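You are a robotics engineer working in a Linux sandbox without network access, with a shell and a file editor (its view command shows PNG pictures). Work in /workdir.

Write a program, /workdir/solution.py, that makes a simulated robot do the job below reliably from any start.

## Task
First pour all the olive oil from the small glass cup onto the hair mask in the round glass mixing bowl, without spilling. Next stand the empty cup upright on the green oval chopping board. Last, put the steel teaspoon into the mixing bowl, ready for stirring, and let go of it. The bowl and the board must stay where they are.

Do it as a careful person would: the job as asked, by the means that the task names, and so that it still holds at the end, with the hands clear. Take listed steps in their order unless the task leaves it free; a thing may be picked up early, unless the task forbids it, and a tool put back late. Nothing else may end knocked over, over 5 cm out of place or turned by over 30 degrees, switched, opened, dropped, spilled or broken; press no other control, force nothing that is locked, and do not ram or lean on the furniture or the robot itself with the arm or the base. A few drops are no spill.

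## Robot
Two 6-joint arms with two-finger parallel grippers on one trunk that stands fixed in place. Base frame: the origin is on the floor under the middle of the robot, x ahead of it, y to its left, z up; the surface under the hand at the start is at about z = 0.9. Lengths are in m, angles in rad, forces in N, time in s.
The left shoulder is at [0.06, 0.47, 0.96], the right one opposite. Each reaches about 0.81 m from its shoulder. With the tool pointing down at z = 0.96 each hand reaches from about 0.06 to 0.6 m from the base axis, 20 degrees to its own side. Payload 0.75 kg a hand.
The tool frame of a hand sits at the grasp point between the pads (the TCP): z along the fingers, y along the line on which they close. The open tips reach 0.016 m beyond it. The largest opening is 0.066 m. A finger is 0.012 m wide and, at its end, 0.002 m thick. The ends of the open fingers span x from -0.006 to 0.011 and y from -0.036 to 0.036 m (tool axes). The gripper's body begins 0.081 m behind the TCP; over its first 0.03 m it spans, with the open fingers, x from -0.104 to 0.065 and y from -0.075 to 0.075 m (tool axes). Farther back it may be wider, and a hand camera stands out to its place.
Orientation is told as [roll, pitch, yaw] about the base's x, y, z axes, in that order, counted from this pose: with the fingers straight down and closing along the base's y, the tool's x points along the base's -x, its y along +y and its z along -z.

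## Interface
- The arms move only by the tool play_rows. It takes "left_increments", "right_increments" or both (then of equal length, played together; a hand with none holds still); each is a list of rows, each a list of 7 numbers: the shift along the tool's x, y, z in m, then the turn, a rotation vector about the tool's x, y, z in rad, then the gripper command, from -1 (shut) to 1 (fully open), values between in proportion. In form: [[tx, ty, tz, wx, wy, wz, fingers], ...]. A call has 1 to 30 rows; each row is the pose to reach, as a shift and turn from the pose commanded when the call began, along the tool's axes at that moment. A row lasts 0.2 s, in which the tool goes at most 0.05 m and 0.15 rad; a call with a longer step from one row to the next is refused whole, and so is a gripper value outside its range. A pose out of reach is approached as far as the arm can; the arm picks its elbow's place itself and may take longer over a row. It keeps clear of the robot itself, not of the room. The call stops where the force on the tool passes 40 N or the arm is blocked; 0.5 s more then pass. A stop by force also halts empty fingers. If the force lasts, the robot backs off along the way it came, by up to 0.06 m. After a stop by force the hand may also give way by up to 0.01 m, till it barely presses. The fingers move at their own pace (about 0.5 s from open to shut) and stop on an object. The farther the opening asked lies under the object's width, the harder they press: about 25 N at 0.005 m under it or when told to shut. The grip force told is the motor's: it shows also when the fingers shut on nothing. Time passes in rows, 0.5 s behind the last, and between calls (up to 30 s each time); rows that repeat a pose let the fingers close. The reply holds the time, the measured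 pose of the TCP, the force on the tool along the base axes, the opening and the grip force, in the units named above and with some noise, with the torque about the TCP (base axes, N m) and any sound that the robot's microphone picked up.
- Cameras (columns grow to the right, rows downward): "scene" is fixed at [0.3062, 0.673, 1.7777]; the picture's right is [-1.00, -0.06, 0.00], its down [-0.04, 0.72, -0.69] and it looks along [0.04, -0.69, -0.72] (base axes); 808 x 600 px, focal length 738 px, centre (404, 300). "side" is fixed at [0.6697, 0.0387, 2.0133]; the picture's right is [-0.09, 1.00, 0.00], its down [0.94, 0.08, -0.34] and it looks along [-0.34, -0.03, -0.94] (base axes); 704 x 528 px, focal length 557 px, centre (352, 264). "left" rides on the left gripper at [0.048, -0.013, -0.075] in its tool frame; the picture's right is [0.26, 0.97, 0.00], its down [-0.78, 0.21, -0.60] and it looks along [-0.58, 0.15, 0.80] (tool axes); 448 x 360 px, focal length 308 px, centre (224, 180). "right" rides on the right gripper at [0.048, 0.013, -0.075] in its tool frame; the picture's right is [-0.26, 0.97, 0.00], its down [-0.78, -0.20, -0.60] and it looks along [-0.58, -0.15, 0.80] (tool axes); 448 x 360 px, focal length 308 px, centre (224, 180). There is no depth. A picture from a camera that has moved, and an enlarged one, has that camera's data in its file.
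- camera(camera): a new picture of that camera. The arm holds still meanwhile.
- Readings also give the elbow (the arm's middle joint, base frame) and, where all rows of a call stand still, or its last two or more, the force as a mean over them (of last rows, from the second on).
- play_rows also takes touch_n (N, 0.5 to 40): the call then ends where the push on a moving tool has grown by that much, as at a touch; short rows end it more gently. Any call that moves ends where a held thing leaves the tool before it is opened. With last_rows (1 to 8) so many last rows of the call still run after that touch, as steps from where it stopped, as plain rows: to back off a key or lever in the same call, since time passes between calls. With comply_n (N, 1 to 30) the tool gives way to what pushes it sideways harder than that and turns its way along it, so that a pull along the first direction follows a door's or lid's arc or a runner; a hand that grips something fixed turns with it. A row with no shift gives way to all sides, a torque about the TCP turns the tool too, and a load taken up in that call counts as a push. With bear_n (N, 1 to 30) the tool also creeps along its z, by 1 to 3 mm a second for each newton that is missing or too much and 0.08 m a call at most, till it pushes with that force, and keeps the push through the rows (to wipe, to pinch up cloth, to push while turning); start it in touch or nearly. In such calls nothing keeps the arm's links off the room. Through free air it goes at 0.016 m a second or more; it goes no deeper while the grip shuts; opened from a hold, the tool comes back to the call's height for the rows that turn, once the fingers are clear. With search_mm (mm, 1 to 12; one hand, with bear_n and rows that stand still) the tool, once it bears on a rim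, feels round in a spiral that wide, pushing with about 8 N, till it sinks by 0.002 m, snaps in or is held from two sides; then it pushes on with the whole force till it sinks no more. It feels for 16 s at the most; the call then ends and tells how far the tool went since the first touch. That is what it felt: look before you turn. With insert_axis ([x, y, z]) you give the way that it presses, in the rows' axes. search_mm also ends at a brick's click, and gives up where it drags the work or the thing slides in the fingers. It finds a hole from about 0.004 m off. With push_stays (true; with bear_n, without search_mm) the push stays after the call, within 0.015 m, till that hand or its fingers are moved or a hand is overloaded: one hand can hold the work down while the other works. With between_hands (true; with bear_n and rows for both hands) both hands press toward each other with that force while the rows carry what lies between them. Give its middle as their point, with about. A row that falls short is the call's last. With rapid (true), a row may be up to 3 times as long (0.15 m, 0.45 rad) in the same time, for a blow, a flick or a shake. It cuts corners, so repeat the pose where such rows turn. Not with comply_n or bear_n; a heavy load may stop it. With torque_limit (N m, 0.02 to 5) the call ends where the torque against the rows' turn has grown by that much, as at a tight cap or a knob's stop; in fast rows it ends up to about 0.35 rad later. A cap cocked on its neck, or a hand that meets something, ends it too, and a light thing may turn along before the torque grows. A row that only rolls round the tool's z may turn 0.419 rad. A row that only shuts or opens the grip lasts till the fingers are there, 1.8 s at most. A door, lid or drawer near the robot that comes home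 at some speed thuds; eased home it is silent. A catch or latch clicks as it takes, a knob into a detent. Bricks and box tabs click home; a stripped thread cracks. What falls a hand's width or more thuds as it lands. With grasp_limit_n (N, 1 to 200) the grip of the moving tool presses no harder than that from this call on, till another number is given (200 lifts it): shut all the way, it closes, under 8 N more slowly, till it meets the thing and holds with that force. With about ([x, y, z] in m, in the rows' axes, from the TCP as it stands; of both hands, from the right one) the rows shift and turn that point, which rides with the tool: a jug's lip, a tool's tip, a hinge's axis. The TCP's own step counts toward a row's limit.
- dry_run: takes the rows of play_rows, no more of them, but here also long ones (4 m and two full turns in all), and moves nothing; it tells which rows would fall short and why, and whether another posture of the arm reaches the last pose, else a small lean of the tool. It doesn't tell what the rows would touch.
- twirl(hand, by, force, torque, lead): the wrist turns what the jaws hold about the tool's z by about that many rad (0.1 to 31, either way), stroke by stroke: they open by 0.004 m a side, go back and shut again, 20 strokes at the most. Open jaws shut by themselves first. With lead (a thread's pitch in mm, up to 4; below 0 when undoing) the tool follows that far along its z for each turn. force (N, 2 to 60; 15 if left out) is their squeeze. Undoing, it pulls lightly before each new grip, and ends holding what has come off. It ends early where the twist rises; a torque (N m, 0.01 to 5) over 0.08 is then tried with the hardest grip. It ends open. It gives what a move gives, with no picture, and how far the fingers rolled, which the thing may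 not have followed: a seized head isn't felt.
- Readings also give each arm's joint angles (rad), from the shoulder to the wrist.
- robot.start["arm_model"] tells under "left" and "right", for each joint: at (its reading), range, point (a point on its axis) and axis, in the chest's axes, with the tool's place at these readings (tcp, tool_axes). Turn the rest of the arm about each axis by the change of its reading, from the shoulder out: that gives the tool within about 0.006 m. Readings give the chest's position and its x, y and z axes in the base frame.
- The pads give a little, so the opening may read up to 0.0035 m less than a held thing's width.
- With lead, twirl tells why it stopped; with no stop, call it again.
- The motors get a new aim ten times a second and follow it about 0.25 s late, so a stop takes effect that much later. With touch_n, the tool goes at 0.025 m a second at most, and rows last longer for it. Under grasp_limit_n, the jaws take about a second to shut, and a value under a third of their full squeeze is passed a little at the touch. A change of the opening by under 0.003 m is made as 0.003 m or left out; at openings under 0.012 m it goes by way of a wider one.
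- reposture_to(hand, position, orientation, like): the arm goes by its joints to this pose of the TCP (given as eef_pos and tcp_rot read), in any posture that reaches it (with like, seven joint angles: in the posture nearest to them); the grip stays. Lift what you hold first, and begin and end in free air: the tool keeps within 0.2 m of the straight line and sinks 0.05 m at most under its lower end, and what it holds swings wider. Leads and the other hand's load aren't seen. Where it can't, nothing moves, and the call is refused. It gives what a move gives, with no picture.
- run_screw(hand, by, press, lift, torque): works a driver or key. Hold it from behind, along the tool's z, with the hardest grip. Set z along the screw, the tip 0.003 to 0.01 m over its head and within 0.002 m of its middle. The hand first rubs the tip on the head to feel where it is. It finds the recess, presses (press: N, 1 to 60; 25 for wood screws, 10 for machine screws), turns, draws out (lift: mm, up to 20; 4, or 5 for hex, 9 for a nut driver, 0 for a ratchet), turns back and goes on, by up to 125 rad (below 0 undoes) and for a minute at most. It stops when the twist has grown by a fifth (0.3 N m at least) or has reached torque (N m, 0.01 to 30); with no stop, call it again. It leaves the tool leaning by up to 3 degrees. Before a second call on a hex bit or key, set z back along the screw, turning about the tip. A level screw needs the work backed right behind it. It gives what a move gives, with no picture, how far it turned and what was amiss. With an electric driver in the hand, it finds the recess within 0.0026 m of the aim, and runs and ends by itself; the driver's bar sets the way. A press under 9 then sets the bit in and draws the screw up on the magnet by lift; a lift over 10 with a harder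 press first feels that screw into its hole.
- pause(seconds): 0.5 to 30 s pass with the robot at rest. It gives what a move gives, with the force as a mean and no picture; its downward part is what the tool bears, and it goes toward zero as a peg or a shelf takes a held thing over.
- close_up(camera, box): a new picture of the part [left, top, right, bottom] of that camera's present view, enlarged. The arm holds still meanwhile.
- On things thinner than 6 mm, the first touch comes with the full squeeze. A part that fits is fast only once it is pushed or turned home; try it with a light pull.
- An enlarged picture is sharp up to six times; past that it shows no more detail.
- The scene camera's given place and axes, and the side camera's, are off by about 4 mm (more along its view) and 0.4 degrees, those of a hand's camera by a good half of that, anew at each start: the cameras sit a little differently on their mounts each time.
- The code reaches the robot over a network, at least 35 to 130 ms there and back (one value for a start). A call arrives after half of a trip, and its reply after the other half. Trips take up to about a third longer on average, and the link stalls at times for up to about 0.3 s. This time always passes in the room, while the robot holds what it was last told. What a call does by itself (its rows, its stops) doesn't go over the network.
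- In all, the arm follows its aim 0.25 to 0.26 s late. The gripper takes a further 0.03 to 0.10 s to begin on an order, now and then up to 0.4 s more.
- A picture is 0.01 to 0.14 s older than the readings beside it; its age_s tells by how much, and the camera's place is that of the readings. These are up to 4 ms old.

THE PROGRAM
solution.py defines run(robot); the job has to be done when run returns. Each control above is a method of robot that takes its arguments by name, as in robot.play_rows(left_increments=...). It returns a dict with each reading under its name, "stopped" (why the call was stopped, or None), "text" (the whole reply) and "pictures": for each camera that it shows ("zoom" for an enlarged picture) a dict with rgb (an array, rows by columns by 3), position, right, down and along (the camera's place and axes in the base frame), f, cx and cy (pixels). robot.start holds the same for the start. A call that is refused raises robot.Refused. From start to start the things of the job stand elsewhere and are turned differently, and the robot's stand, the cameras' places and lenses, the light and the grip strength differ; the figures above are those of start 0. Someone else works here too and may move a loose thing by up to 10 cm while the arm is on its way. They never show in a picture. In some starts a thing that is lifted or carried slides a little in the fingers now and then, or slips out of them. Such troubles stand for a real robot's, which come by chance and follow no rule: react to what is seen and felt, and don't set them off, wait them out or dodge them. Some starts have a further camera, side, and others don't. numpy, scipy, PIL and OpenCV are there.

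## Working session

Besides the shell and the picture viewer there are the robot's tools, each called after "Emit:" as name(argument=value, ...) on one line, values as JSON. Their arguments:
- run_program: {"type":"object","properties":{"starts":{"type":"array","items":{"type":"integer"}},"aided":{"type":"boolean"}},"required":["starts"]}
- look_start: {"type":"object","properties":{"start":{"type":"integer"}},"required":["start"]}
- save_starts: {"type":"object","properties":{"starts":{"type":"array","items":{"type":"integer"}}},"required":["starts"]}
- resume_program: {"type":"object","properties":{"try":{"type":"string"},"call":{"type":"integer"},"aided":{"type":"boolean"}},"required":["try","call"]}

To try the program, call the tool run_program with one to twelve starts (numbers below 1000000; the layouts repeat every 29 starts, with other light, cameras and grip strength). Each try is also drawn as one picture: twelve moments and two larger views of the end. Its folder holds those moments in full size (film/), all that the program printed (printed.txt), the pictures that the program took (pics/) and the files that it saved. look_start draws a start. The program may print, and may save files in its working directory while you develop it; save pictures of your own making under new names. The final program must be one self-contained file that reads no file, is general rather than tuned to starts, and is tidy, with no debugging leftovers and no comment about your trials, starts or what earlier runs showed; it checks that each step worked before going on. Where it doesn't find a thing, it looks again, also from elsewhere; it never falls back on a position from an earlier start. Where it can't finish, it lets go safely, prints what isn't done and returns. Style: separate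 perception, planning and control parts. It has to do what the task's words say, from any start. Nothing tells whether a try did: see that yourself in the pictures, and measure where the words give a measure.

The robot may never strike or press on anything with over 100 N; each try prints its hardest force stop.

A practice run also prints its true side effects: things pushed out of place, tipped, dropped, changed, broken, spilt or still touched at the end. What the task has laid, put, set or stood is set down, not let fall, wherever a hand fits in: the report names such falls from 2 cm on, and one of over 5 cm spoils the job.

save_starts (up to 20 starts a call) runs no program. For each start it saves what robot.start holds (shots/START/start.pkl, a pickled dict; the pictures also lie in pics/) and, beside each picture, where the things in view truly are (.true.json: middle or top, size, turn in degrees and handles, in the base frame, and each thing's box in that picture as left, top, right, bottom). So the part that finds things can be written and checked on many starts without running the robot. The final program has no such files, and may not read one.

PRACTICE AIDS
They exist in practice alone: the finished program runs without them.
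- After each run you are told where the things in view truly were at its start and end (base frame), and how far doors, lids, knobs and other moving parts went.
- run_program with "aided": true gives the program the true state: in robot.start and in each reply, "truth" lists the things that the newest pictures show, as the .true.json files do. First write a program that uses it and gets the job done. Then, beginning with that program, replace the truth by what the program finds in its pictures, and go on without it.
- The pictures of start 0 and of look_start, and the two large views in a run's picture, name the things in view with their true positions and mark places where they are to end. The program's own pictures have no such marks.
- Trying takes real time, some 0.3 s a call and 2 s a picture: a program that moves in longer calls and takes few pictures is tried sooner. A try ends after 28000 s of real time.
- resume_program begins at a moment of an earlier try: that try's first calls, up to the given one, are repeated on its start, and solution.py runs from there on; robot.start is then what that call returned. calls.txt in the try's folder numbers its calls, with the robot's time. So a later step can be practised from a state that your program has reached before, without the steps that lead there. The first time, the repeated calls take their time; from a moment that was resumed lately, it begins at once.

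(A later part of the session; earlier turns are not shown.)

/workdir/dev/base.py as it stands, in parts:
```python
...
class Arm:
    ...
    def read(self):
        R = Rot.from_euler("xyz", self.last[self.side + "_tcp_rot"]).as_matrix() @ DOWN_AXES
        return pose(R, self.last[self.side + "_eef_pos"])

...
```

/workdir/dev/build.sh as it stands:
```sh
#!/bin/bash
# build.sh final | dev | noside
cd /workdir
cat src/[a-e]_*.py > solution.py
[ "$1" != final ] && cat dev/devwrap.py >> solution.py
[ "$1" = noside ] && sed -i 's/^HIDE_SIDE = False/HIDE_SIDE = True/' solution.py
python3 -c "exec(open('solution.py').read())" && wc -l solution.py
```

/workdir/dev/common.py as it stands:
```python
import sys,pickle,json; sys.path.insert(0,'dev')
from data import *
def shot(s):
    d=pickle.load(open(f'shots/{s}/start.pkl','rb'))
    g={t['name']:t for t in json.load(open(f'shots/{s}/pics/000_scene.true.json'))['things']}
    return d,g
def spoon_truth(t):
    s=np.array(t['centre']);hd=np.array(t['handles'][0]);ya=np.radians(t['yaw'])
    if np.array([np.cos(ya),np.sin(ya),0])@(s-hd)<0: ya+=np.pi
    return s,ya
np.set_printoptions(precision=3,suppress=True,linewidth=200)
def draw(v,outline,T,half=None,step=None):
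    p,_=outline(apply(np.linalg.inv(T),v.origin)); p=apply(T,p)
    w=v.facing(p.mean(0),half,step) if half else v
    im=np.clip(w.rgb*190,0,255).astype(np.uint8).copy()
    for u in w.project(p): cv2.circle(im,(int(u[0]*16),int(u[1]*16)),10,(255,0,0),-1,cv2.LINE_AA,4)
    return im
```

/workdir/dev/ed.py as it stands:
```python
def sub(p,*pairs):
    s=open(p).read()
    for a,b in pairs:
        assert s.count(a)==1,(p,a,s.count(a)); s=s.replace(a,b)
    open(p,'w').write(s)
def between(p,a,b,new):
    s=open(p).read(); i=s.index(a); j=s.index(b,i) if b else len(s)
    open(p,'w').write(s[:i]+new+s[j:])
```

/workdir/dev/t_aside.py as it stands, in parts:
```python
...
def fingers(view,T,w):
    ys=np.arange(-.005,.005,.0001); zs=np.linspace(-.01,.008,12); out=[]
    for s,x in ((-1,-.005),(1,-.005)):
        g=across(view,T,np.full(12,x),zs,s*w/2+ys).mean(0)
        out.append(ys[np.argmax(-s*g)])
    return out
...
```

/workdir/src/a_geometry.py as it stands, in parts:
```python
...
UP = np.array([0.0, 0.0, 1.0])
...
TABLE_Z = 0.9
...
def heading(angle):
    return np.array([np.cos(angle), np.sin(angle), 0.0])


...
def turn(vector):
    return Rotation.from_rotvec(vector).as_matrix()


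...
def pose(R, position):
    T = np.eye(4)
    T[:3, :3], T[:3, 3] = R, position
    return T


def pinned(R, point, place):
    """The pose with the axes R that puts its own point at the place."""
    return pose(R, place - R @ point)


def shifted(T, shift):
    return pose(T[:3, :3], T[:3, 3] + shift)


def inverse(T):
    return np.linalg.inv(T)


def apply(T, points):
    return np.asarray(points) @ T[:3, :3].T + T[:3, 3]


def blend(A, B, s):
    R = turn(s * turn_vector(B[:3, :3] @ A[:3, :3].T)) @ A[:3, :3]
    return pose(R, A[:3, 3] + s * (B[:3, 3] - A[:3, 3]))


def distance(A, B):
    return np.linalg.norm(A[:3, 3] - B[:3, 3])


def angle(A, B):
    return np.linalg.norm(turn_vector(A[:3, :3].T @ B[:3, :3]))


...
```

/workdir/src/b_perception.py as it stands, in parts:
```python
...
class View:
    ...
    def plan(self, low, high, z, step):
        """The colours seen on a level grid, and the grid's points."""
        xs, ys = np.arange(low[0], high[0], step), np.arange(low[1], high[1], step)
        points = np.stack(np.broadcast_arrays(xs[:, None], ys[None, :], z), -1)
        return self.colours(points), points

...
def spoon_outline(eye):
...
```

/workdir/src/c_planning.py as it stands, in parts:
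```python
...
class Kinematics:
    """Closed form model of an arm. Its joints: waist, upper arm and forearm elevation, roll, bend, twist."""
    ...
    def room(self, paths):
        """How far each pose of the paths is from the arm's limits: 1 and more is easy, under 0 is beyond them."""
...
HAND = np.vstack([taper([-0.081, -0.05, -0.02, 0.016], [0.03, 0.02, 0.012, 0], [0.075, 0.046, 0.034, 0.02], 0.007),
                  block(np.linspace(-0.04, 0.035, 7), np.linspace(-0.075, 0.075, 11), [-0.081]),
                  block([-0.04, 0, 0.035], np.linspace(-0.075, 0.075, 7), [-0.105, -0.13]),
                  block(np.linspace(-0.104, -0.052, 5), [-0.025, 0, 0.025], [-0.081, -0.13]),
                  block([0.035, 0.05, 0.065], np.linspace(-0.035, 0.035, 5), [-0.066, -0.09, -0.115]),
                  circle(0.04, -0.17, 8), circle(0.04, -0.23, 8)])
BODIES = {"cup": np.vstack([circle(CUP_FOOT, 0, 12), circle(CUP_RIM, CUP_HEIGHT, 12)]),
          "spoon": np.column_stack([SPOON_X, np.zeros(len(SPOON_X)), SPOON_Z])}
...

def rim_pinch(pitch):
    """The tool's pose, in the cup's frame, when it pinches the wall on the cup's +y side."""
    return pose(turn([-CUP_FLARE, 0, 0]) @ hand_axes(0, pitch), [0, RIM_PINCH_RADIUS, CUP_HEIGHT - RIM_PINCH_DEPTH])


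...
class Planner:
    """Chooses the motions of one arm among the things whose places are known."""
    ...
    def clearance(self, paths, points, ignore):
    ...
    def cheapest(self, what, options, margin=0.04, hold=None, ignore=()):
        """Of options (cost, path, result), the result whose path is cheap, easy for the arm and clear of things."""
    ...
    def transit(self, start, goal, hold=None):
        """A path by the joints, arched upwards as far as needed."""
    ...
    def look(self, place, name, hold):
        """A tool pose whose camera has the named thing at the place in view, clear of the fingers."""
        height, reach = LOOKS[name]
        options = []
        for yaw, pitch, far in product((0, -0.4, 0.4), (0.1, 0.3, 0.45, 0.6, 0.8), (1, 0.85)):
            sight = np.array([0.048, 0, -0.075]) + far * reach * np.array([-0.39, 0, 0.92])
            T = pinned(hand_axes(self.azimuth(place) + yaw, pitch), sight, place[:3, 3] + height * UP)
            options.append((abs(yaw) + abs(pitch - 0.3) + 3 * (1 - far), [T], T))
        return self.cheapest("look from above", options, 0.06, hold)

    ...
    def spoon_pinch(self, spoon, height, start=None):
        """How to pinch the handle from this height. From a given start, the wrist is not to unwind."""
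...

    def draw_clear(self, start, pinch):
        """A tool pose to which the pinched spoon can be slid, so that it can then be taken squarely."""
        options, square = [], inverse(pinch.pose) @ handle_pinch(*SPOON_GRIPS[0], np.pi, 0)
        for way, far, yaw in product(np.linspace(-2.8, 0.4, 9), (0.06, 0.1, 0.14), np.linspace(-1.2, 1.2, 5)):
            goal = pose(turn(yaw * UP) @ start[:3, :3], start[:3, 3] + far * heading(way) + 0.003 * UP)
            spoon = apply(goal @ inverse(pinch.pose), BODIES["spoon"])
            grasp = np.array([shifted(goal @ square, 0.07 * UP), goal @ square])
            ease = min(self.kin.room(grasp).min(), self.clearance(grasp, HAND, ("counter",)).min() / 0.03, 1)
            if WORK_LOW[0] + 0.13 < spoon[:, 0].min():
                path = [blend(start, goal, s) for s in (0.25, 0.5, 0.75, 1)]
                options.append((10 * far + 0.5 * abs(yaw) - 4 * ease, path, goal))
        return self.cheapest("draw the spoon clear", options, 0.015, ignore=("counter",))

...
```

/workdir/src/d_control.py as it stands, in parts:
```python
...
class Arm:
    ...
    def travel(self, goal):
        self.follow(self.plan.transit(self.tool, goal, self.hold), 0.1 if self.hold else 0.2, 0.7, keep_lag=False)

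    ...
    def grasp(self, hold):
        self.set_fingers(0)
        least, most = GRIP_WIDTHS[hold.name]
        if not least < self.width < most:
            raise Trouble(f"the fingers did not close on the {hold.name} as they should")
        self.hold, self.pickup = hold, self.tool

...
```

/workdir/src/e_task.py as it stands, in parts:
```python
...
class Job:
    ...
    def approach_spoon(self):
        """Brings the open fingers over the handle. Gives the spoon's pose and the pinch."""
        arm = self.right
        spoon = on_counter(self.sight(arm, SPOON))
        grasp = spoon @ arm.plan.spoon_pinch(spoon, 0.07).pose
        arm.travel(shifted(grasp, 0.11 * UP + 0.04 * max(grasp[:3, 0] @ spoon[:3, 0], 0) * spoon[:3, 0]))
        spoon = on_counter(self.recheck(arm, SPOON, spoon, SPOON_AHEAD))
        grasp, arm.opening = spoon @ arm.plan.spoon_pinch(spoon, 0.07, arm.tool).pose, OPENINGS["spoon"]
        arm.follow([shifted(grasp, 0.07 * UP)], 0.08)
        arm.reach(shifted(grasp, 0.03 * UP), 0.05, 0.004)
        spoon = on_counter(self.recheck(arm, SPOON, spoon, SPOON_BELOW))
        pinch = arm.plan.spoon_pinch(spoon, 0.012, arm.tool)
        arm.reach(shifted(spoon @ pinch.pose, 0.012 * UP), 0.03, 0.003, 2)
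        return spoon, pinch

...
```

```bash
cd /workdir; cp -r src dev/src_bak_038; python3 - <<'E'
exec(open('dev/ed.py').read())
sub('src/c_planning.py',
("""    def draw_clear(self, start, pinch):""",'''    def watch(self, spoon, pinch):
        """A tool pose over the spoon, turned much as for the pinch, from which its camera sees all of the spoon."""
        options = []
        for pitch, far in product((0, 0.2, 0.4, -0.2), (0.215, 0.24)):
            T = pinned((spoon @ pinch.pose)[:3, :3] @ turn([0, pitch, 0]), in_sight(far, 0.44), spoon[:3, 3])
            low = max(0, TABLE_Z + 0.11 - T[2, 3])
            options.append((abs(pitch) + 4 * far + 30 * low, [T], T))
        return self.cheapest("look at the spoon", options, 0.03)

    def draw_clear(self, start, pinch):'''),
("""            sight = np.array([0.048, 0, -0.075]) + far * reach * np.array([-0.39, 0, 0.92])
""","""            sight = in_sight(far * reach, 0.4)
"""),
("""def rim_pinch(pitch):""",'''def in_sight(far, slant):
    """The point, in the tool frame, this far from the hand's camera and at this slant to the fingers."""
    return np.array([0.048 - far * np.sin(slant), 0, far * np.cos(slant) - 0.075])


def rim_pinch(pitch):'''))
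sub('src/e_task.py',("""        grasp = spoon @ arm.plan.spoon_pinch(spoon, 0.07).pose
        arm.travel(shifted(grasp, 0.11 * UP + 0.04 * max(grasp[:3, 0] @ spoon[:3, 0], 0) * spoon[:3, 0]))
""","""        arm.travel(arm.plan.watch(spoon, arm.plan.spoon_pinch(spoon, 0.07)))
"""))
E
cat > dev/t_watch.py <<'E'
for f in 'a_geometry b_perception c_planning'.split(): exec(open(f'src/{f}.py').read())
exec(open('dev/common.py').read())
np.set_printoptions(precision=3,suppress=True,linewidth=160)
C=pose(Rotation.from_matrix(np.array([[-0.26,0.97,0],[-0.78,-0.2,-0.6],[-0.58,-0.15,0.8]]).T).as_matrix(),[0.048,0.013,-0.075])
def inview(T,spoon):
    d=apply(inverse(T@C)@spoon,spoon_outline(None)[0]); uv=[224,180]+308*d[:,:2]/d[:,2:]
    return ((uv>0)&(uv<[448,360])).all(1).mean()
rnd=np.random.default_rng(2); S=[shot(s) for s in range(29)]; rows=[]
for n in range(29+200):
    d,g=S[n%29]
    P=lambda n,yaw=0:pose(turn(yaw*UP),[*g[n]['centre'][:2],.9])
    sp,ya=spoon_truth(g['teaspoon'])
    places=dict(bowl=P('glass mixing bowl'),board=P('oval chopping board')); places['jug']=shifted(places['board'],[.213,-.465,0]); places['cup']=places['board']
    spoon=P('teaspoon',ya)
    if n>=29: spoon=shifted(P('teaspoon',ya+rnd.normal()*.3),rnd.uniform(.05,.1)*heading(rnd.uniform(-np.pi,np.pi)))
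    W=apply(spoon,BODIES['spoon'])
    if np.linalg.norm(W[:,:2]-places['bowl'][:2,3],axis=1).min()<.08 or W[:,0].min()<.23: continue
    R=Planner(Kinematics(d['arm_model']['right'],np.array(d['chest position'])),places)
    try:
        p=R.spoon_pinch(spoon,.07); G=spoon@p.pose; old=shifted(G,0.11*UP+0.04*max(G[:3,0]@spoon[:3,0],0)*spoon[:3,0])
        T=R.watch(spoon,p); R.transit(R.look(spoon,'spoon',None),T)
        leg=np.array([blend(T,shifted(G,.07*UP),s) for s in np.linspace(0,1,6)])
        p2=R.spoon_pinch(spoon,.07,T)
        rows.append((n<29,p.square,inview(old,spoon),inview(T,spoon),distance(old,T),angle(old,T),T[2,3]-.9,R.clearance(leg,HAND,()).min(),R.kin.room(leg).min(),inview(shifted(G,.03*UP),spoon),angle(p.pose,p2.pose)))
    except Trouble as e: print(n,e)
A=np.array(rows,float)
for name,m in (('layouts',A[:,0]==1),('moved square',(A[:,0]==0)&(A[:,1]==1)),('not square',A[:,1]==0)):
    print(name,m.sum(),'old view, new view, dist, angle, height, gap, room, view below, replan\n',A[m,2:].min(0),'\n',np.median(A[m,2:],0),'\n',A[m,2:].max(0))
E
python3 dev/t_watch.py
```

```text
layouts 29 old view, new view, dist, angle, height, gap, room, view below, replan
 [0.7   1.    0.001 0.    0.112 0.01  0.902 0.573 0.   ] 
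 [1.    1.    0.001 0.    0.125 0.07  2.93  0.691 0.   ] 
 [1.    1.    0.053 0.2   0.129 0.07  3.688 0.718 0.   ]
moved square 143 old view, new view, dist, angle, height, gap, room, view below, replan
 [0.691 1.    0.001 0.    0.108 0.013 0.44  0.555 0.   ] 
 [1.    1.    0.001 0.    0.125 0.07  3.167 0.691 0.   ] 
 [1.    1.    0.055 0.4   0.127 0.07  3.861 0.755 0.   ]
not square 26 old view, new view, dist, angle, height, gap, room, view below, replan
 [0.455 1.    0.005 0.    0.108 0.01  0.836 0.627 0.   ] 
 [0.659 1.    0.041 0.2   0.12  0.024 1.795 0.809 0.   ] 
 [1.    1.    0.085 0.4   0.127 0.035 2.879 1.    0.   ]
```

```bash
cd /workdir; dev/build.sh dev
```

```text
1272 solution.py
```

Emit:
run_program(starts=[228,199], aided=true)

```text
start 228: the program ran to its end; ended at 224 s after 150 calls; force stops 0; side effects: none; picture: runs/039_start228/film.png
truly, at the start (base frame, m): small glass cup middle [0.515, 0.108, 0.925], turned 5.0 degrees; glass mixing bowl middle [0.45, -0.068, 0.936], turned 168.0 degrees; green chopping board top [0.535, 0.29, 0.905], turned 0.0 degrees; teaspoon middle [0.56, -0.285, 0.907], turned -91.0 degrees; probe thermometer middle [0.575, -0.59, 0.907], turned -90.0 degrees; oval chopping board middle [0.52, 0.288, 0.902], turned 0.0 degrees; piece of avocado middle [0.621, 0.566, 0.917], turned -150.0 degrees; piece of avocado middle [0.615, 0.613, 0.915], turned -70.0 degrees; inner ring knob middle [0.671, -0.394, 0.958], turned to 0.0 degrees (shut 0.0, open 150.0); side plate middle [0.65, 0.59, 0.91], turned -90.0 degrees; piece of avocado middle [0.655, 0.595, 0.917], turned -15.0 degrees; piece of avocado middle [0.672, 0.555, 0.917], turned 60.0 degrees
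truly, at the end (base frame, m): small glass cup middle [0.516, 0.289, 0.93], turned 11.0 degrees; glass mixing bowl middle [0.45, -0.068, 0.936], turned 168.0 degrees; green chopping board top [0.535, 0.29, 0.905], turned 0.0 degrees; teaspoon middle [0.471, -0.038, 0.946], turned -144.0 degrees; probe thermometer middle [0.575, -0.59, 0.907], turned -90.0 degrees; oval chopping board middle [0.52, 0.288, 0.902], turned 0.0 degrees; piece of avocado middle [0.621, 0.566, 0.917], turned -150.0 degrees; inner ring knob middle [0.671, -0.394, 0.958], turned to 0.0 degrees (shut 0.0, open 150.0); piece of avocado middle [0.615, 0.613, 0.915], turned -70.0 degrees; side plate middle [0.65, 0.59, 0.91], turned -90.0 degrees; piece of avocado middle [0.655, 0.595, 0.917], turned -15.0 degrees
truly, parts that move: inner ring knob turns from 0 (shut) to 150 (open) degrees: 0 at the start, 0 to 0 on the way, 0 at the end; blender speed dial turns from 0 (shut) to 100 (open) degrees: 0 at the start, 0 to 0 on the way, 0 at the end; blender drive coupling turns from 0 (shut) to 360 (open) degrees: -0 at the start, -0 to -0 on the way, -0 at the end; outer ring knob turns from 0 (shut) to 150 (open) degrees: 0 at the start, 0 to 0 on the way, 0 at the end
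trouble at 110 the spoon lay too close to other things
Done: the oil is poured, the cup stands on the board, the teaspoon is in the bowl.

start 199: the program ran to its end; ended at 183 s after 120 calls; force stops 0; side effects: none; picture: runs/039_start199/film.png
truly, at the start (base frame, m): small glass cup middle [0.515, 0.108, 0.925], turned 5.0 degrees; glass mixing bowl middle [0.45, -0.068, 0.936], turned 168.0 degrees; green chopping board top [0.535, 0.29, 0.905], turned 0.0 degrees; teaspoon middle [0.56, -0.285, 0.907], turned -91.0 degrees; probe thermometer middle [0.575, -0.59, 0.907], turned -90.0 degrees; oval chopping board middle [0.52, 0.288, 0.902], turned 0.0 degrees; piece of avocado middle [0.621, 0.566, 0.917], turned -150.0 degrees; piece of avocado middle [0.615, 0.613, 0.915], turned -70.0 degrees; inner ring knob middle [0.671, -0.394, 0.958], turned to 0.0 degrees (shut 0.0, open 150.0); side plate middle [0.65, 0.59, 0.91], turned -90.0 degrees; piece of avocado middle [0.655, 0.595, 0.917], turned -15.0 degrees; piece of avocado middle [0.672, 0.555, 0.917], turned 60.0 degrees
truly, at the end (base frame, m): small glass cup middle [0.531, 0.271, 0.93], turned 11.0 degrees; glass mixing bowl middle [0.45, -0.068, 0.936], turned 168.0 degrees; green chopping board top [0.535, 0.29, 0.905], turned 0.0 degrees; teaspoon middle [0.46, -0.041, 0.944], turned -116.0 degrees; probe thermometer middle [0.575, -0.59, 0.907], turned -90.0 degrees; oval chopping board middle [0.52, 0.288, 0.902], turned 0.0 degrees; piece of avocado middle [0.621, 0.566, 0.917], turned -150.0 degrees; inner ring knob middle [0.671, -0.394, 0.958], turned to 0.0 degrees (shut 0.0, open 150.0); piece of avocado middle [0.615, 0.613, 0.915], turned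 -70.0 degrees; side plate middle [0.65, 0.59, 0.91], turned -90.0 degrees; piece of avocado middle [0.655, 0.595, 0.917], turned -15.0 degrees; outer ring knob middle [0.641, -0.692, 0.958], turned to 0.0 degrees (shut 0.0, open 150.0)
truly, parts that move: inner ring knob turns from 0 (shut) to 150 (open) degrees: 0 at the start, 0 to 0 on the way, 0 at the end; blender speed dial turns from 0 (shut) to 100 (open) degrees: 0 at the start, 0 to 0 on the way, 0 at the end; blender drive coupling turns from 0 (shut) to 360 (open) degrees: -0 at the start, -0 to -0 on the way, -0 at the end; outer ring knob turns from 0 (shut) to 150 (open) degrees: 0 at the start, 0 to 0 on the way, 0 at the end
Done: the oil is poured, the cup stands on the board, the teaspoon is in the bowl.
```

```bash
cd /workdir && cat dev/build.sh && dev/build.sh final && wc solution.py && awk 'length>120' solution.py | head; grep -n -i -E "debug|truth|pickle|imwrite|open\(|log\(|start [0-9]|trial|earlier" solution.py | head -20; python -c "import ast,sys; ast.parse(open('/workdir/solution.py').read()); print('ok')"
```

```text
#!/bin/bash
# build.sh final | dev | noside
cd /workdir
cat src/[a-e]_*.py > solution.py
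[ "$1" != final ] && cat dev/devwrap.py >> solution.py
[ "$1" = noside ] && sed -i 's/^HIDE_SIDE = False/HIDE_SIDE = True/' solution.py
python3 -c "exec(open('solution.py').read())" && wc -l solution.py
1231 solution.py
 1231  7234 59643 solution.py
ok
```

Emit:
run_program(starts=[250,251,252,253,254,255,256,257,258,259], aided=false)

```text
start 250: the program ran to its end; ended at 191 s after 135 calls; force stops 0; side effects: none; picture: runs/040_start250/film.png
truly, at the start (base frame, m): small glass cup middle [0.415, 0.063, 0.925], turned 4.0 degrees; glass mixing bowl middle [0.355, -0.125, 0.936], turned 154.0 degrees; green chopping board top [0.485, 0.24, 0.905], turned 0.0 degrees; teaspoon middle [0.406, -0.35, 0.907], turned 126.0 degrees; piece of avocado middle [0.571, 0.516, 0.917], turned -150.0 degrees; piece of avocado middle [0.565, 0.562, 0.915], turned -70.0 degrees; oval chopping board middle [0.47, 0.238, 0.902], turned 0.0 degrees; piece of avocado middle [0.605, 0.545, 0.917], turned -15.0 degrees; side plate middle [0.6, 0.54, 0.91], turned -90.0 degrees; piece of avocado middle [0.622, 0.505, 0.917], turned 60.0 degrees; piece of avocado middle [0.614, 0.583, 0.919], turned 140.0 degrees; piece of avocado middle [0.646, 0.535, 0.917], turned -80.0 degrees; slice of banana middle [0.554, 0.734, 0.915], turned 63.0 degrees; slice of banana middle [0.585, 0.713, 0.915], turned -11.0 degrees
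truly, at the end (base frame, m): small glass cup middle [0.475, 0.225, 0.93], turned 50.0 degrees; glass mixing bowl middle [0.355, -0.125, 0.936], turned 154.0 degrees; green chopping board top [0.485, 0.24, 0.905], turned 0.0 degrees; teaspoon middle [0.376, -0.088, 0.948], turned -133.0 degrees; probe thermometer middle [0.525, -0.64, 0.907], turned -90.0 degrees; piece of avocado middle [0.571, 0.516, 0.917], turned -150.0 degrees; piece of avocado middle [0.565, 0.562, 0.915], turned -70.0 degrees; inner ring knob middle [0.621, -0.444, 0.958], turned to 0.0 degrees (shut 0.0, open 150.0); oval chopping board middle [0.47, 0.238, 0.902], turned 0.0 degrees; piece of avocado middle [0.605, 0.545, 0.917], turned -15.0 degrees; side plate middle [0.6, 0.54, 0.91], turned -90.0 degrees; piece of avocado middle [0.622, 0.505, 0.917], turned 60.0 degrees; piece of avocado middle [0.614, 0.583, 0.919], turned 140.0 degrees; piece of avocado middle [0.646, 0.535, 0.917], turned -80.0 degrees; outer ring knob middle [0.591, -0.742, 0.958], turned to 0.0 degrees (shut 0.0, open 150.0)
truly, parts that move: inner ring knob turns from 0 (shut) to 150 (open) degrees: 0 at the start, 0 to 0 on the way, 0 at the end; outer ring knob turns from 0 (shut) to 150 (open) degrees: 0 at the start, 0 to 0 on the way, 0 at the end; blender speed dial turns from 0 (shut) to 100 (open) degrees: 0 at the start, 0 to 0 on the way, 0 at the end; blender drive coupling turns from 0 (shut) to 360 (open) degrees: -0 at the start, -0 to -0 on the way, -0 at the end
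Done: the oil is poured, the cup stands on the board, the teaspoon is in the bowl.

start 251: the program ran to its end; ended at 208 s after 138 calls; force stops 0; side effects: none; picture: runs/040_start251/film.png
truly, at the start (base frame, m): small glass cup middle [0.39, 0.144, 0.925], turned -144.0 degrees; glass mixing bowl middle [0.37, -0.067, 0.936], turned 127.0 degrees; green chopping board top [0.485, 0.34, 0.905], turned 0.0 degrees; teaspoon middle [0.409, -0.296, 0.907], turned -74.0 degrees; oval chopping board middle [0.47, 0.338, 0.902], turned 0.0 degrees; probe thermometer middle [0.525, -0.54, 0.907], turned -90.0 degrees; outer ring knob middle [0.591, -0.642, 0.958], turned to 0.0 degrees (shut 0.0, open 150.0); piece of avocado middle [0.571, 0.616, 0.917], turned -150.0 degrees; inner ring knob middle [0.621, -0.344, 0.958], turned to 0.0 degrees (shut 0.0, open 150.0); piece of avocado middle [0.565, 0.663, 0.915], turned -70.0 degrees; piece of avocado middle [0.622, 0.605, 0.917], turned 60.0 degrees; side plate middle [0.6, 0.64, 0.91], turned -90.0 degrees; piece of avocado middle [0.605, 0.645, 0.917], turned -15.0 degrees
truly, at the end (base frame, m): small glass cup middle [0.474, 0.342, 0.93], turned -110.0 degrees; glass mixing bowl middle [0.37, -0.067, 0.936], turned 127.0 degrees; green chopping board top [0.485, 0.34, 0.905], turned 0.0 degrees; teaspoon middle [0.393, -0.037, 0.947], turned -126.0 degrees; probe thermometer middle [0.525, -0.54, 0.907], turned -90.0 degrees; oval chopping board middle [0.47, 0.338, 0.902], turned 0.0 degrees; outer ring knob middle [0.591, -0.642, 0.958], turned to 0.0 degrees (shut 0.0, open 150.0); piece of avocado middle [0.571, 0.616, 0.917], turned -150.0 degrees; inner ring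 knob middle [0.621, -0.344, 0.958], turned to 0.0 degrees (shut 0.0, open 150.0); piece of avocado middle [0.565, 0.663, 0.915], turned -70.0 degrees; piece of avocado middle [0.622, 0.605, 0.917], turned 60.0 degrees; side plate middle [0.6, 0.64, 0.91], turned -90.0 degrees; piece of avocado middle [0.605, 0.645, 0.917], turned -15.0 degrees
truly, parts that move: outer ring knob turns from 0 (shut) to 150 (open) degrees: 0 at the start, 0 to 0 on the way, 0 at the end; inner ring knob turns from 0 (shut) to 150 (open) degrees: 0 at the start, 0 to 0 on the way, 0 at the end
Done: the oil is poured, the cup stands on the board, the teaspoon is in the bowl.

start 252: the program ran to its end; ended at 177 s after 116 calls; force stops 0; side effects: none; picture: runs/040_start252/film.png
truly, at the start (base frame, m): small glass cup middle [0.384, 0.153, 0.925], turned -31.0 degrees; glass mixing bowl middle [0.47, 0.0, 0.936], turned -90.0 degrees; green chopping board top [0.485, 0.34, 0.905], turned 0.0 degrees; teaspoon middle [0.393, -0.259, 0.907], turned -31.0 degrees; oval chopping board middle [0.47, 0.338, 0.902], turned 0.0 degrees; probe thermometer middle [0.525, -0.54, 0.907], turned -90.0 degrees; piece of avocado middle [0.571, 0.616, 0.917], turned -150.0 degrees; outer ring knob middle [0.591, -0.642, 0.958], turned to 0.0 degrees (shut 0.0, open 150.0); inner ring knob middle [0.621, -0.344, 0.958], turned to 0.0 degrees (shut 0.0, open 150.0); piece of avocado middle [0.565, 0.663, 0.915], turned -70.0 degrees; piece of avocado middle [0.622, 0.605, 0.917], turned 60.0 degrees; side plate middle [0.6, 0.64, 0.91], turned -90.0 degrees; piece of avocado middle [0.605, 0.645, 0.917], turned -15.0 degrees
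truly, at the end (base frame, m): small glass cup middle [0.473, 0.324, 0.93], turned -8.0 degrees; glass mixing bowl middle [0.47, 0.0, 0.936], turned -90.0 degrees; green chopping board top [0.485, 0.34, 0.905], turned 0.0 degrees; teaspoon middle [0.503, 0.028, 0.949], turned -134.0 degrees; probe thermometer middle [0.525, -0.54, 0.907], turned -90.0 degrees; oval chopping board middle [0.47, 0.338, 0.902], turned 0.0 degrees; outer ring knob middle [0.591, -0.642, 0.958], turned to 0.0 degrees (shut 0.0, open 150.0); piece of avocado middle [0.571, 0.616, 0.917], turned -150.0 degrees; inner ring knob middle [0.621, -0.344, 0.958], turned to 0.0 degrees (shut 0.0, open 150.0); piece of avocado middle [0.565, 0.663, 0.915], turned -70.0 degrees; piece of avocado middle [0.622, 0.605, 0.917], turned 60.0 degrees; side plate middle [0.6, 0.64, 0.91], turned -90.0 degrees; piece of avocado middle [0.605, 0.645, 0.917], turned -15.0 degrees
truly, parts that move: outer ring knob turns from 0 (shut) to 150 (open) degrees: 0 at the start, 0 to 0 on the way, 0 at the end; inner ring knob turns from 0 (shut) to 150 (open) degrees: 0 at the start, 0 to 0 on the way, 0 at the end; blender speed dial turns from 0 (shut) to 100 (open) degrees: 0 at the start, 0 to 0 on the way, 0 at the end; blender drive coupling turns from 0 (shut) to 360 (open) degrees: -0 at the start, -0 to -0 on the way, -0 at the end
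Done: the oil is poured, the cup stands on the board, the teaspoon is in the bowl.

start 253: the program ran to its end; ended at 174 s after 118 calls; force stops 0; side effects: none; picture: runs/040_start253/film.png
truly, at the start (base frame, m): small glass cup middle [0.424, 0.165, 0.925], turned 100.0 degrees; glass mixing bowl middle [0.399, 0.01, 0.936], turned -173.0 degrees; green chopping board top [0.485, 0.34, 0.905], turned 0.0 degrees; teaspoon middle [0.36, -0.163, 0.907], turned 142.0 degrees; oval chopping board middle [0.47, 0.338, 0.902], turned 0.0 degrees; probe thermometer middle [0.525, -0.54, 0.907], turned -90.0 degrees; piece of avocado middle [0.571, 0.616, 0.917], turned -150.0 degrees; outer ring knob middle [0.591, -0.642, 0.958], turned to 0.0 degrees (shut 0.0, open 150.0); inner ring knob middle [0.621, -0.344, 0.958], turned to 0.0 degrees (shut 0.0, open 150.0); piece of avocado middle [0.565, 0.663, 0.915], turned -70.0 degrees; piece of avocado middle [0.622, 0.605, 0.917], turned 60.0 degrees; side plate middle [0.6, 0.64, 0.91], turned -90.0 degrees; piece of avocado middle [0.605, 0.645, 0.917], turned -15.0 degrees
truly, at the end (base frame, m): small glass cup middle [0.461, 0.338, 0.93], turned 109.0 degrees; glass mixing bowl middle [0.399, 0.01, 0.936], turned -173.0 degrees; green chopping board top [0.485, 0.34, 0.905], turned 0.0 degrees; teaspoon middle [0.41, 0.049, 0.947], turned -127.0 degrees; probe thermometer middle [0.525, -0.54, 0.907], turned -90.0 degrees; oval chopping board middle [0.47, 0.338, 0.902], turned 0.0 degrees; outer ring knob middle [0.591, -0.642, 0.958], turned to 0.0 degrees (shut 0.0, open 150.0); piece of avocado middle [0.571, 0.616, 0.917], turned -150.0 degrees; inner ring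 knob middle [0.621, -0.344, 0.958], turned to 0.0 degrees (shut 0.0, open 150.0); piece of avocado middle [0.565, 0.663, 0.915], turned -70.0 degrees; piece of avocado middle [0.622, 0.605, 0.917], turned 60.0 degrees; side plate middle [0.6, 0.64, 0.91], turned -90.0 degrees; piece of avocado middle [0.605, 0.645, 0.917], turned -15.0 degrees
truly, parts that move: outer ring knob turns from 0 (shut) to 150 (open) degrees: 0 at the start, 0 to 0 on the way, 0 at the end; inner ring knob turns from 0 (shut) to 150 (open) degrees: 0 at the start, 0 to 0 on the way, 0 at the end; blender speed dial turns from 0 (shut) to 100 (open) degrees: 0 at the start, 0 to 0 on the way, 0 at the end; blender drive coupling turns from 0 (shut) to 360 (open) degrees: -0 at the start, -0 to -0 on the way, -0 at the end; right cupboard door turns from 0 (shut) to 108 (open) degrees: 0 at the start, 0 to 0 on the way, 0 at the end
Done: the oil is poured, the cup stands on the board, the teaspoon is in the bowl.

start 254: the program ran to its end; ended at 176 s after 110 calls; force stops 0; side effects: none; picture: runs/040_start254/film.png
truly, at the start (base frame, m): small glass cup middle [0.44, 0.142, 0.925], turned 0.0 degrees; glass mixing bowl middle [0.454, -0.005, 0.936], turned -84.0 degrees; green chopping board top [0.485, 0.34, 0.905], turned 0.0 degrees; teaspoon middle [0.431, -0.189, 0.907], turned -97.0 degrees; oval chopping board middle [0.47, 0.338, 0.902], turned 0.0 degrees; probe thermometer middle [0.525, -0.54, 0.907], turned -90.0 degrees; outer ring knob middle [0.591, -0.642, 0.958], turned to 0.0 degrees (shut 0.0, open 150.0); piece of avocado middle [0.571, 0.616, 0.917], turned -150.0 degrees; inner ring knob middle [0.621, -0.344, 0.958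], turned to 0.0 degrees (shut 0.0, open 150.0); piece of avocado middle [0.565, 0.663, 0.915], turned -70.0 degrees; piece of avocado middle [0.622, 0.605, 0.917], turned 60.0 degrees; side plate middle [0.6, 0.64, 0.91], turned -90.0 degrees; piece of avocado middle [0.605, 0.645, 0.917], turned -15.0 degrees
truly, at the end (base frame, m): small glass cup middle [0.473, 0.343, 0.93], turned 25.0 degrees; glass mixing bowl middle [0.454, -0.005, 0.936], turned -84.0 degrees; green chopping board top [0.485, 0.34, 0.905], turned 0.0 degrees; teaspoon middle [0.471, 0.036, 0.949], turned -126.0 degrees; probe thermometer middle [0.525, -0.54, 0.907], turned -90.0 degrees; oval chopping board middle [0.47, 0.338, 0.902], turned 0.0 degrees; outer ring knob middle [0.591, -0.642, 0.958], turned to 0.0 degrees (shut 0.0, open 150.0); piece of avocado middle [0.571, 0.616, 0.917], turned -150.0 degrees; inner ring knob middle [0.621, -0.344, 0.958], turned to 0.0 degrees (shut 0.0, open 150.0); piece of avocado middle [0.565, 0.663, 0.915], turned -70.0 degrees; piece of avocado middle [0.622, 0.605, 0.917], turned 60.0 degrees; side plate middle [0.6, 0.64, 0.91], turned -90.0 degrees; piece of avocado middle [0.605, 0.645, 0.917], turned -15.0 degrees
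truly, parts that move: outer ring knob turns from 0 (shut) to 150 (open) degrees: 0 at the start, 0 to 0 on the way, 0 at the end; inner ring knob turns from 0 (shut) to 150 (open) degrees: 0 at the start, 0 to 0 on the way, 0 at the end; blender speed dial turns from 0 (shut) to 100 (open) degrees: 0 at the start, 0 to 0 on the way, 0 at the end; blender drive coupling turns from 0 (shut) to 360 (open) degrees: -0 at the start, -0 to -0 on the way, -0 at the end
Done: the oil is poured, the cup stands on the board, the teaspoon is in the bowl.

start 255: the program ran to its end; ended at 668 s after 505 calls; force stops 0; side effects: none; picture: runs/040_start255/film.png
truly, at the start (base frame, m): small glass cup middle [0.511, 0.069, 0.925], turned 2.0 degrees; glass mixing bowl middle [0.344, 0.006, 0.936], turned -11.0 degrees; green chopping board top [0.485, 0.29, 0.905], turned 0.0 degrees; teaspoon middle [0.45, -0.312, 0.907], turned 94.0 degrees; probe thermometer middle [0.525, -0.59, 0.907], turned -90.0 degrees; oval chopping board middle [0.47, 0.288, 0.902], turned 0.0 degrees; piece of avocado middle [0.571, 0.566, 0.917], turned -150.0 degrees; inner ring knob middle [0.621, -0.394, 0.958], turned to 0.0 degrees (shut 0.0, open 150.0); piece of avocado middle [0.565, 0.613, 0.915], turned -70.0 degrees; side plate middle [0.6, 0.59, 0.91], turned -90.0 degrees; piece of avocado middle [0.605, 0.595, 0.917], turned -15.0 degrees; piece of avocado middle [0.622, 0.555, 0.917], turned 60.0 degrees; outer ring knob middle [0.591, -0.692, 0.958], turned to 0.0 degrees (shut 0.0, open 150.0); piece of avocado middle [0.614, 0.633, 0.919], turned 140.0 degrees; piece of avocado middle [0.646, 0.585, 0.917], turned -80.0 degrees
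truly, at the end (base frame, m): small glass cup middle [0.49, 0.276, 0.93], turned 17.0 degrees; glass mixing bowl middle [0.344, 0.006, 0.936], turned -11.0 degrees; green chopping board top [0.485, 0.29, 0.905], turned 0.0 degrees; teaspoon middle [0.36, 0.035, 0.946], turned -126.0 degrees; probe thermometer middle [0.525, -0.59, 0.907], turned -90.0 degrees; oval chopping board middle [0.47, 0.288, 0.902], turned 0.0 degrees; piece of avocado middle [0.571, 0.566, 0.917], turned -150.0 degrees; inner ring knob middle [0.621, -0.394, 0.958], turned to 0.0 degrees (shut 0.0, open 150.0); piece of avocado middle [0.565, 0.613, 0.915], turned -70.0 degrees; side plate middle [0.6, 0.59, 0.91], turned -90.0 degrees; piece of avocado middle [0.605, 0.595, 0.917], turned -15.0 degrees; piece of avocado middle [0.622, 0.555, 0.917], turned 60.0 degrees; outer ring knob middle [0.591, -0.692, 0.958], turned to 0.0 degrees (shut 0.0, open 150.0); piece of avocado middle [0.614, 0.633, 0.919], turned 140.0 degrees; piece of avocado middle [0.646, 0.585, 0.917], turned -80.0 degrees
truly, parts that move: inner ring knob turns from 0 (shut) to 150 (open) degrees: 0 at the start, 0 to 0 on the way, 0 at the end; outer ring knob turns from 0 (shut) to 150 (open) degrees: 0 at the start, 0 to 0 on the way, 0 at the end; blender speed dial turns from 0 (shut) to 100 (open) degrees: 0 at the start, 0 to 0 on the way, 0 at the end; blender drive coupling turns from 0 (shut) to 360 (open) degrees: -0 at the start, -0 to -0 on the way, -0 at the end
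Done: the oil is poured, the cup stands on the board, the teaspoon is in the bowl.

start 256: the program ran to its end; ended at 180 s after 124 calls; force stops 0; side effects: none; picture: runs/040_start256/film.png
truly, at the start (base frame, m): small glass cup middle [0.391, 0.166, 0.925], turned -49.0 degrees; glass mixing bowl middle [0.412, -0.02, 0.936], turned -24.0 degrees; green chopping board top [0.485, 0.39, 0.905], turned 0.0 degrees; teaspoon middle [0.401, -0.235, 0.907], turned 171.0 degrees; oval chopping board middle [0.47, 0.388, 0.902], turned 0.0 degrees; probe thermometer middle [0.525, -0.49, 0.907], turned -90.0 degrees; outer ring knob middle [0.591, -0.592, 0.958], turned to 0.0 degrees (shut 0.0, open 150.0); piece of avocado middle [0.571, 0.666, 0.917], turned -150.0 degrees; inner ring knob middle [0.621, -0.294, 0.958], turned to 0.0 degrees (shut 0.0, open 150.0); piece of avocado middle [0.565, 0.713, 0.915], turned -70.0 degrees; piece of avocado middle [0.622, 0.655, 0.917], turned 60.0 degrees; side plate middle [0.6, 0.69, 0.91], turned -90.0 degrees; piece of avocado middle [0.605, 0.695, 0.917], turned -15.0 degrees
truly, at the end (base frame, m): small glass cup middle [0.47, 0.387, 0.93], turned -18.0 degrees; glass mixing bowl middle [0.412, -0.02, 0.936], turned -24.0 degrees; green chopping board top [0.485, 0.39, 0.905], turned 0.0 degrees; teaspoon middle [0.431, 0.019, 0.949], turned -119.0 degrees; oval chopping board middle [0.47, 0.388, 0.902], turned 0.0 degrees; probe thermometer middle [0.525, -0.49, 0.907], turned -90.0 degrees; outer ring knob middle [0.591, -0.592, 0.958], turned to 0.0 degrees (shut 0.0, open 150.0); inner ring knob middle [0.621, -0.294, 0.958], turned to 0.0 degrees (shut 0.0,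 open 150.0); piece of avocado middle [0.571, 0.666, 0.917], turned -150.0 degrees; piece of avocado middle [0.565, 0.713, 0.915], turned -70.0 degrees; piece of avocado middle [0.622, 0.655, 0.917], turned 60.0 degrees; side plate middle [0.6, 0.69, 0.91], turned -90.0 degrees
truly, parts that move: outer ring knob turns from 0 (shut) to 150 (open) degrees: 0 at the start, 0 to 0 on the way, 0 at the end; inner ring knob turns from 0 (shut) to 150 (open) degrees: 0 at the start, 0 to 0 on the way, 0 at the end; blender speed dial turns from 0 (shut) to 100 (open) degrees: 0 at the start, 0 to 0 on the way, 0 at the end; blender drive coupling turns from 0 (shut) to 360 (open) degrees: -0 at the start, -0 to -0 on the way, -0 at the end
Done: the oil is poured, the cup stands on the board, the teaspoon is in the bowl.

start 257: the program ran to its end; ended at 231 s after 163 calls; force stops 0; side effects: none; picture: runs/040_start257/film.png
truly, at the start (base frame, m): small glass cup middle [0.515, 0.108, 0.925], turned 5.0 degrees; glass mixing bowl middle [0.45, -0.068, 0.936], turned 168.0 degrees; green chopping board top [0.535, 0.29, 0.905], turned 0.0 degrees; teaspoon middle [0.56, -0.285, 0.907], turned -91.0 degrees; probe thermometer middle [0.575, -0.59, 0.907], turned -90.0 degrees; oval chopping board middle [0.52, 0.288, 0.902], turned 0.0 degrees; piece of avocado middle [0.621, 0.566, 0.917], turned -150.0 degrees; piece of avocado middle [0.615, 0.613, 0.915], turned -70.0 degrees; inner ring knob middle [0.671, -0.394, 0.958], turned to 0.0 degrees (shut 0.0, open 150.0); side plate middle [0.65, 0.59, 0.91], turned -90.0 degrees; piece of avocado middle [0.655, 0.595, 0.917], turned -15.0 degrees; piece of avocado middle [0.672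, 0.555, 0.917], turned 60.0 degrees
truly, at the end (base frame, m): small glass cup middle [0.528, 0.267, 0.93], turned 31.0 degrees; glass mixing bowl middle [0.45, -0.068, 0.936], turned 168.0 degrees; green chopping board top [0.535, 0.29, 0.905], turned 0.0 degrees; teaspoon middle [0.477, -0.039, 0.947], turned -137.0 degrees; probe thermometer middle [0.575, -0.59, 0.907], turned -90.0 degrees; oval chopping board middle [0.52, 0.288, 0.902], turned 0.0 degrees; inner ring knob middle [0.671, -0.394, 0.958], turned to 0.0 degrees (shut 0.0, open 150.0); side plate middle [0.65, 0.59, 0.91], turned -90.0 degrees
truly, parts that move: inner ring knob turns from 0 (shut) to 150 (open) degrees: 0 at the start, 0 to 0 on the way, 0 at the end
Done: the oil is poured, the cup stands on the board, the teaspoon is in the bowl.

start 258: the program ran to its end; ended at 165 s after 100 calls; force stops 0; side effects: none; picture: runs/040_start258/film.png
truly, at the start (base frame, m): small glass cup middle [0.514, 0.112, 0.925], turned -9.0 degrees; glass mixing bowl middle [0.47, -0.05, 0.936], turned -90.0 degrees; green chopping board top [0.485, 0.29, 0.905], turned 0.0 degrees; teaspoon middle [0.296, -0.179, 0.907], turned 153.0 degrees; probe thermometer middle [0.525, -0.59, 0.907], turned -90.0 degrees; oval chopping board middle [0.47, 0.288, 0.902], turned 0.0 degrees; piece of avocado middle [0.571, 0.566, 0.917], turned -150.0 degrees; piece of avocado middle [0.565, 0.613, 0.915], turned -70.0 degrees; inner ring knob middle [0.621, -0.394, 0.958], turned to 0.0 degrees (shut 0.0, open 150.0); side plate middle [0.6, 0.59, 0.91], turned -90.0 degrees; piece of avocado middle [0.605, 0.595, 0.917], turned -15.0 degrees; piece of avocado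 middle [0.622, 0.555, 0.917], turned 60.0 degrees; outer ring knob middle [0.591, -0.692, 0.958], turned to 0.0 degrees (shut 0.0, open 150.0); piece of avocado middle [0.614, 0.633, 0.919], turned 140.0 degrees; piece of avocado middle [0.646, 0.585, 0.917], turned -80.0 degrees
truly, at the end (base frame, m): small glass cup middle [0.48, 0.284, 0.93], turned 2.0 degrees; glass mixing bowl middle [0.47, -0.05, 0.936], turned -90.0 degrees; green chopping board top [0.485, 0.29, 0.905], turned 0.0 degrees; teaspoon middle [0.49, -0.022, 0.946], turned -134.0 degrees; probe thermometer middle [0.525, -0.59, 0.907], turned -90.0 degrees; oval chopping board middle [0.47, 0.288, 0.902], turned 0.0 degrees; piece of avocado middle [0.571, 0.566, 0.917], turned -150.0 degrees; inner ring knob middle [0.621, -0.394, 0.958], turned to 0.0 degrees (shut 0.0, open 150.0); piece of avocado middle [0.565, 0.613, 0.915], turned -70.0 degrees; side plate middle [0.6, 0.59, 0.91], turned -90.0 degrees; piece of avocado middle [0.605, 0.595, 0.917], turned -15.0 degrees; piece of avocado middle [0.622, 0.555, 0.917], turned 60.0 degrees; outer ring knob middle [0.591, -0.692, 0.958], turned to 0.0 degrees (shut 0.0, open 150.0); piece of avocado middle [0.646, 0.585, 0.917], turned -80.0 degrees
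truly, parts that move: inner ring knob turns from 0 (shut) to 150 (open) degrees: 0 at the start, 0 to 0 on the way, 0 at the end; outer ring knob turns from 0 (shut) to 150 (open) degrees: 0 at the start, 0 to 0 on the way, 0 at the end; blender speed dial turns from 0 (shut) to 100 (open) degrees: 0 at the start, 0 to 0 on the way, 0 at the end; blender drive coupling turns from 0 (shut) to 360 (open) degrees: -0 at the start, -0 to -0 on the way, -0 at the end
Done: the oil is poured, the cup stands on the board, the teaspoon is in the bowl.

start 259: the program ran to its end; ended at 233 s after 176 calls; force stops 0; side effects: none; picture: runs/040_start259/film.png
truly, at the start (base frame, m): small glass cup middle [0.531, 0.107, 0.925], turned -1.0 degrees; glass mixing bowl middle [0.391, -0.121, 0.936], turned 159.0 degrees; green chopping board top [0.485, 0.29, 0.905], turned 0.0 degrees; teaspoon middle [0.408, -0.321, 0.907], turned -126.0 degrees; probe thermometer middle [0.525, -0.59, 0.907], turned -90.0 degrees; oval chopping board middle [0.47, 0.288, 0.902], turned 0.0 degrees; piece of avocado middle [0.571, 0.566, 0.917], turned -150.0 degrees; inner ring knob middle [0.621, -0.394, 0.958], turned to 0.0 degrees (shut 0.0, open 150.0); piece of avocado middle [0.565, 0.613, 0.915], turned -70.0 degrees; side plate middle [0.6, 0.59, 0.91], turned -90.0 degrees; piece of avocado middle [0.605, 0.595, 0.917], turned -15.0 degrees; piece of avocado middle [0.622, 0.555, 0.917], turned 60.0 degrees; outer ring knob middle [0.591, -0.692, 0.958], turned to 0.0 degrees (shut 0.0, open 150.0); piece of avocado middle [0.614, 0.633, 0.919], turned 140.0 degrees; piece of avocado middle [0.646, 0.585, 0.917], turned -80.0 degrees
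truly, at the end (base frame, m): small glass cup middle [0.472, 0.278, 0.93], turned 14.0 degrees; glass mixing bowl middle [0.391, -0.121, 0.936], turned 159.0 degrees; green chopping board top [0.485, 0.29, 0.905], turned 0.0 degrees; teaspoon middle [0.418, -0.1, 0.946], turned -133.0 degrees; probe thermometer middle [0.525, -0.59, 0.907], turned -90.0 degrees; oval chopping board middle [0.47, 0.288, 0.902], turned 0.0 degrees; piece of avocado middle [0.571, 0.566, 0.917], turned -150.0 degrees; inner ring knob middle [0.621, -0.394, 0.958], turned to 0.0 degrees (shut 0.0, open 150.0); piece of avocado middle [0.565, 0.613, 0.915], turned -70.0 degrees; side plate middle [0.6, 0.59, 0.91], turned -90.0 degrees; piece of avocado middle [0.605, 0.595, 0.917], turned -15.0 degrees; piece of avocado middle [0.622, 0.555, 0.917], turned 60.0 degrees; outer ring knob middle [0.591, -0.692, 0.958], turned to 0.0 degrees (shut 0.0, open 150.0); piece of avocado middle [0.614, 0.633, 0.919], turned 140.0 degrees; piece of avocado middle [0.646, 0.585, 0.917], turned -80.0 degrees
truly, parts that move: inner ring knob turns from 0 (shut) to 150 (open) degrees: 0 at the start, 0 to 0 on the way, 0 at the end; outer ring knob turns from 0 (shut) to 150 (open) degrees: 0 at the start, 0 to 0 on the way, 0 at the end; blender speed dial turns from 0 (shut) to 100 (open) degrees: 0 at the start, 0 to 0 on the way, 0 at the end; blender drive coupling turns from 0 (shut) to 360 (open) degrees: -0 at the start, -0 to -0 on the way, -0 at the end
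Done: the oil is poured, the cup stands on the board, the teaspoon is in the bowl.
```

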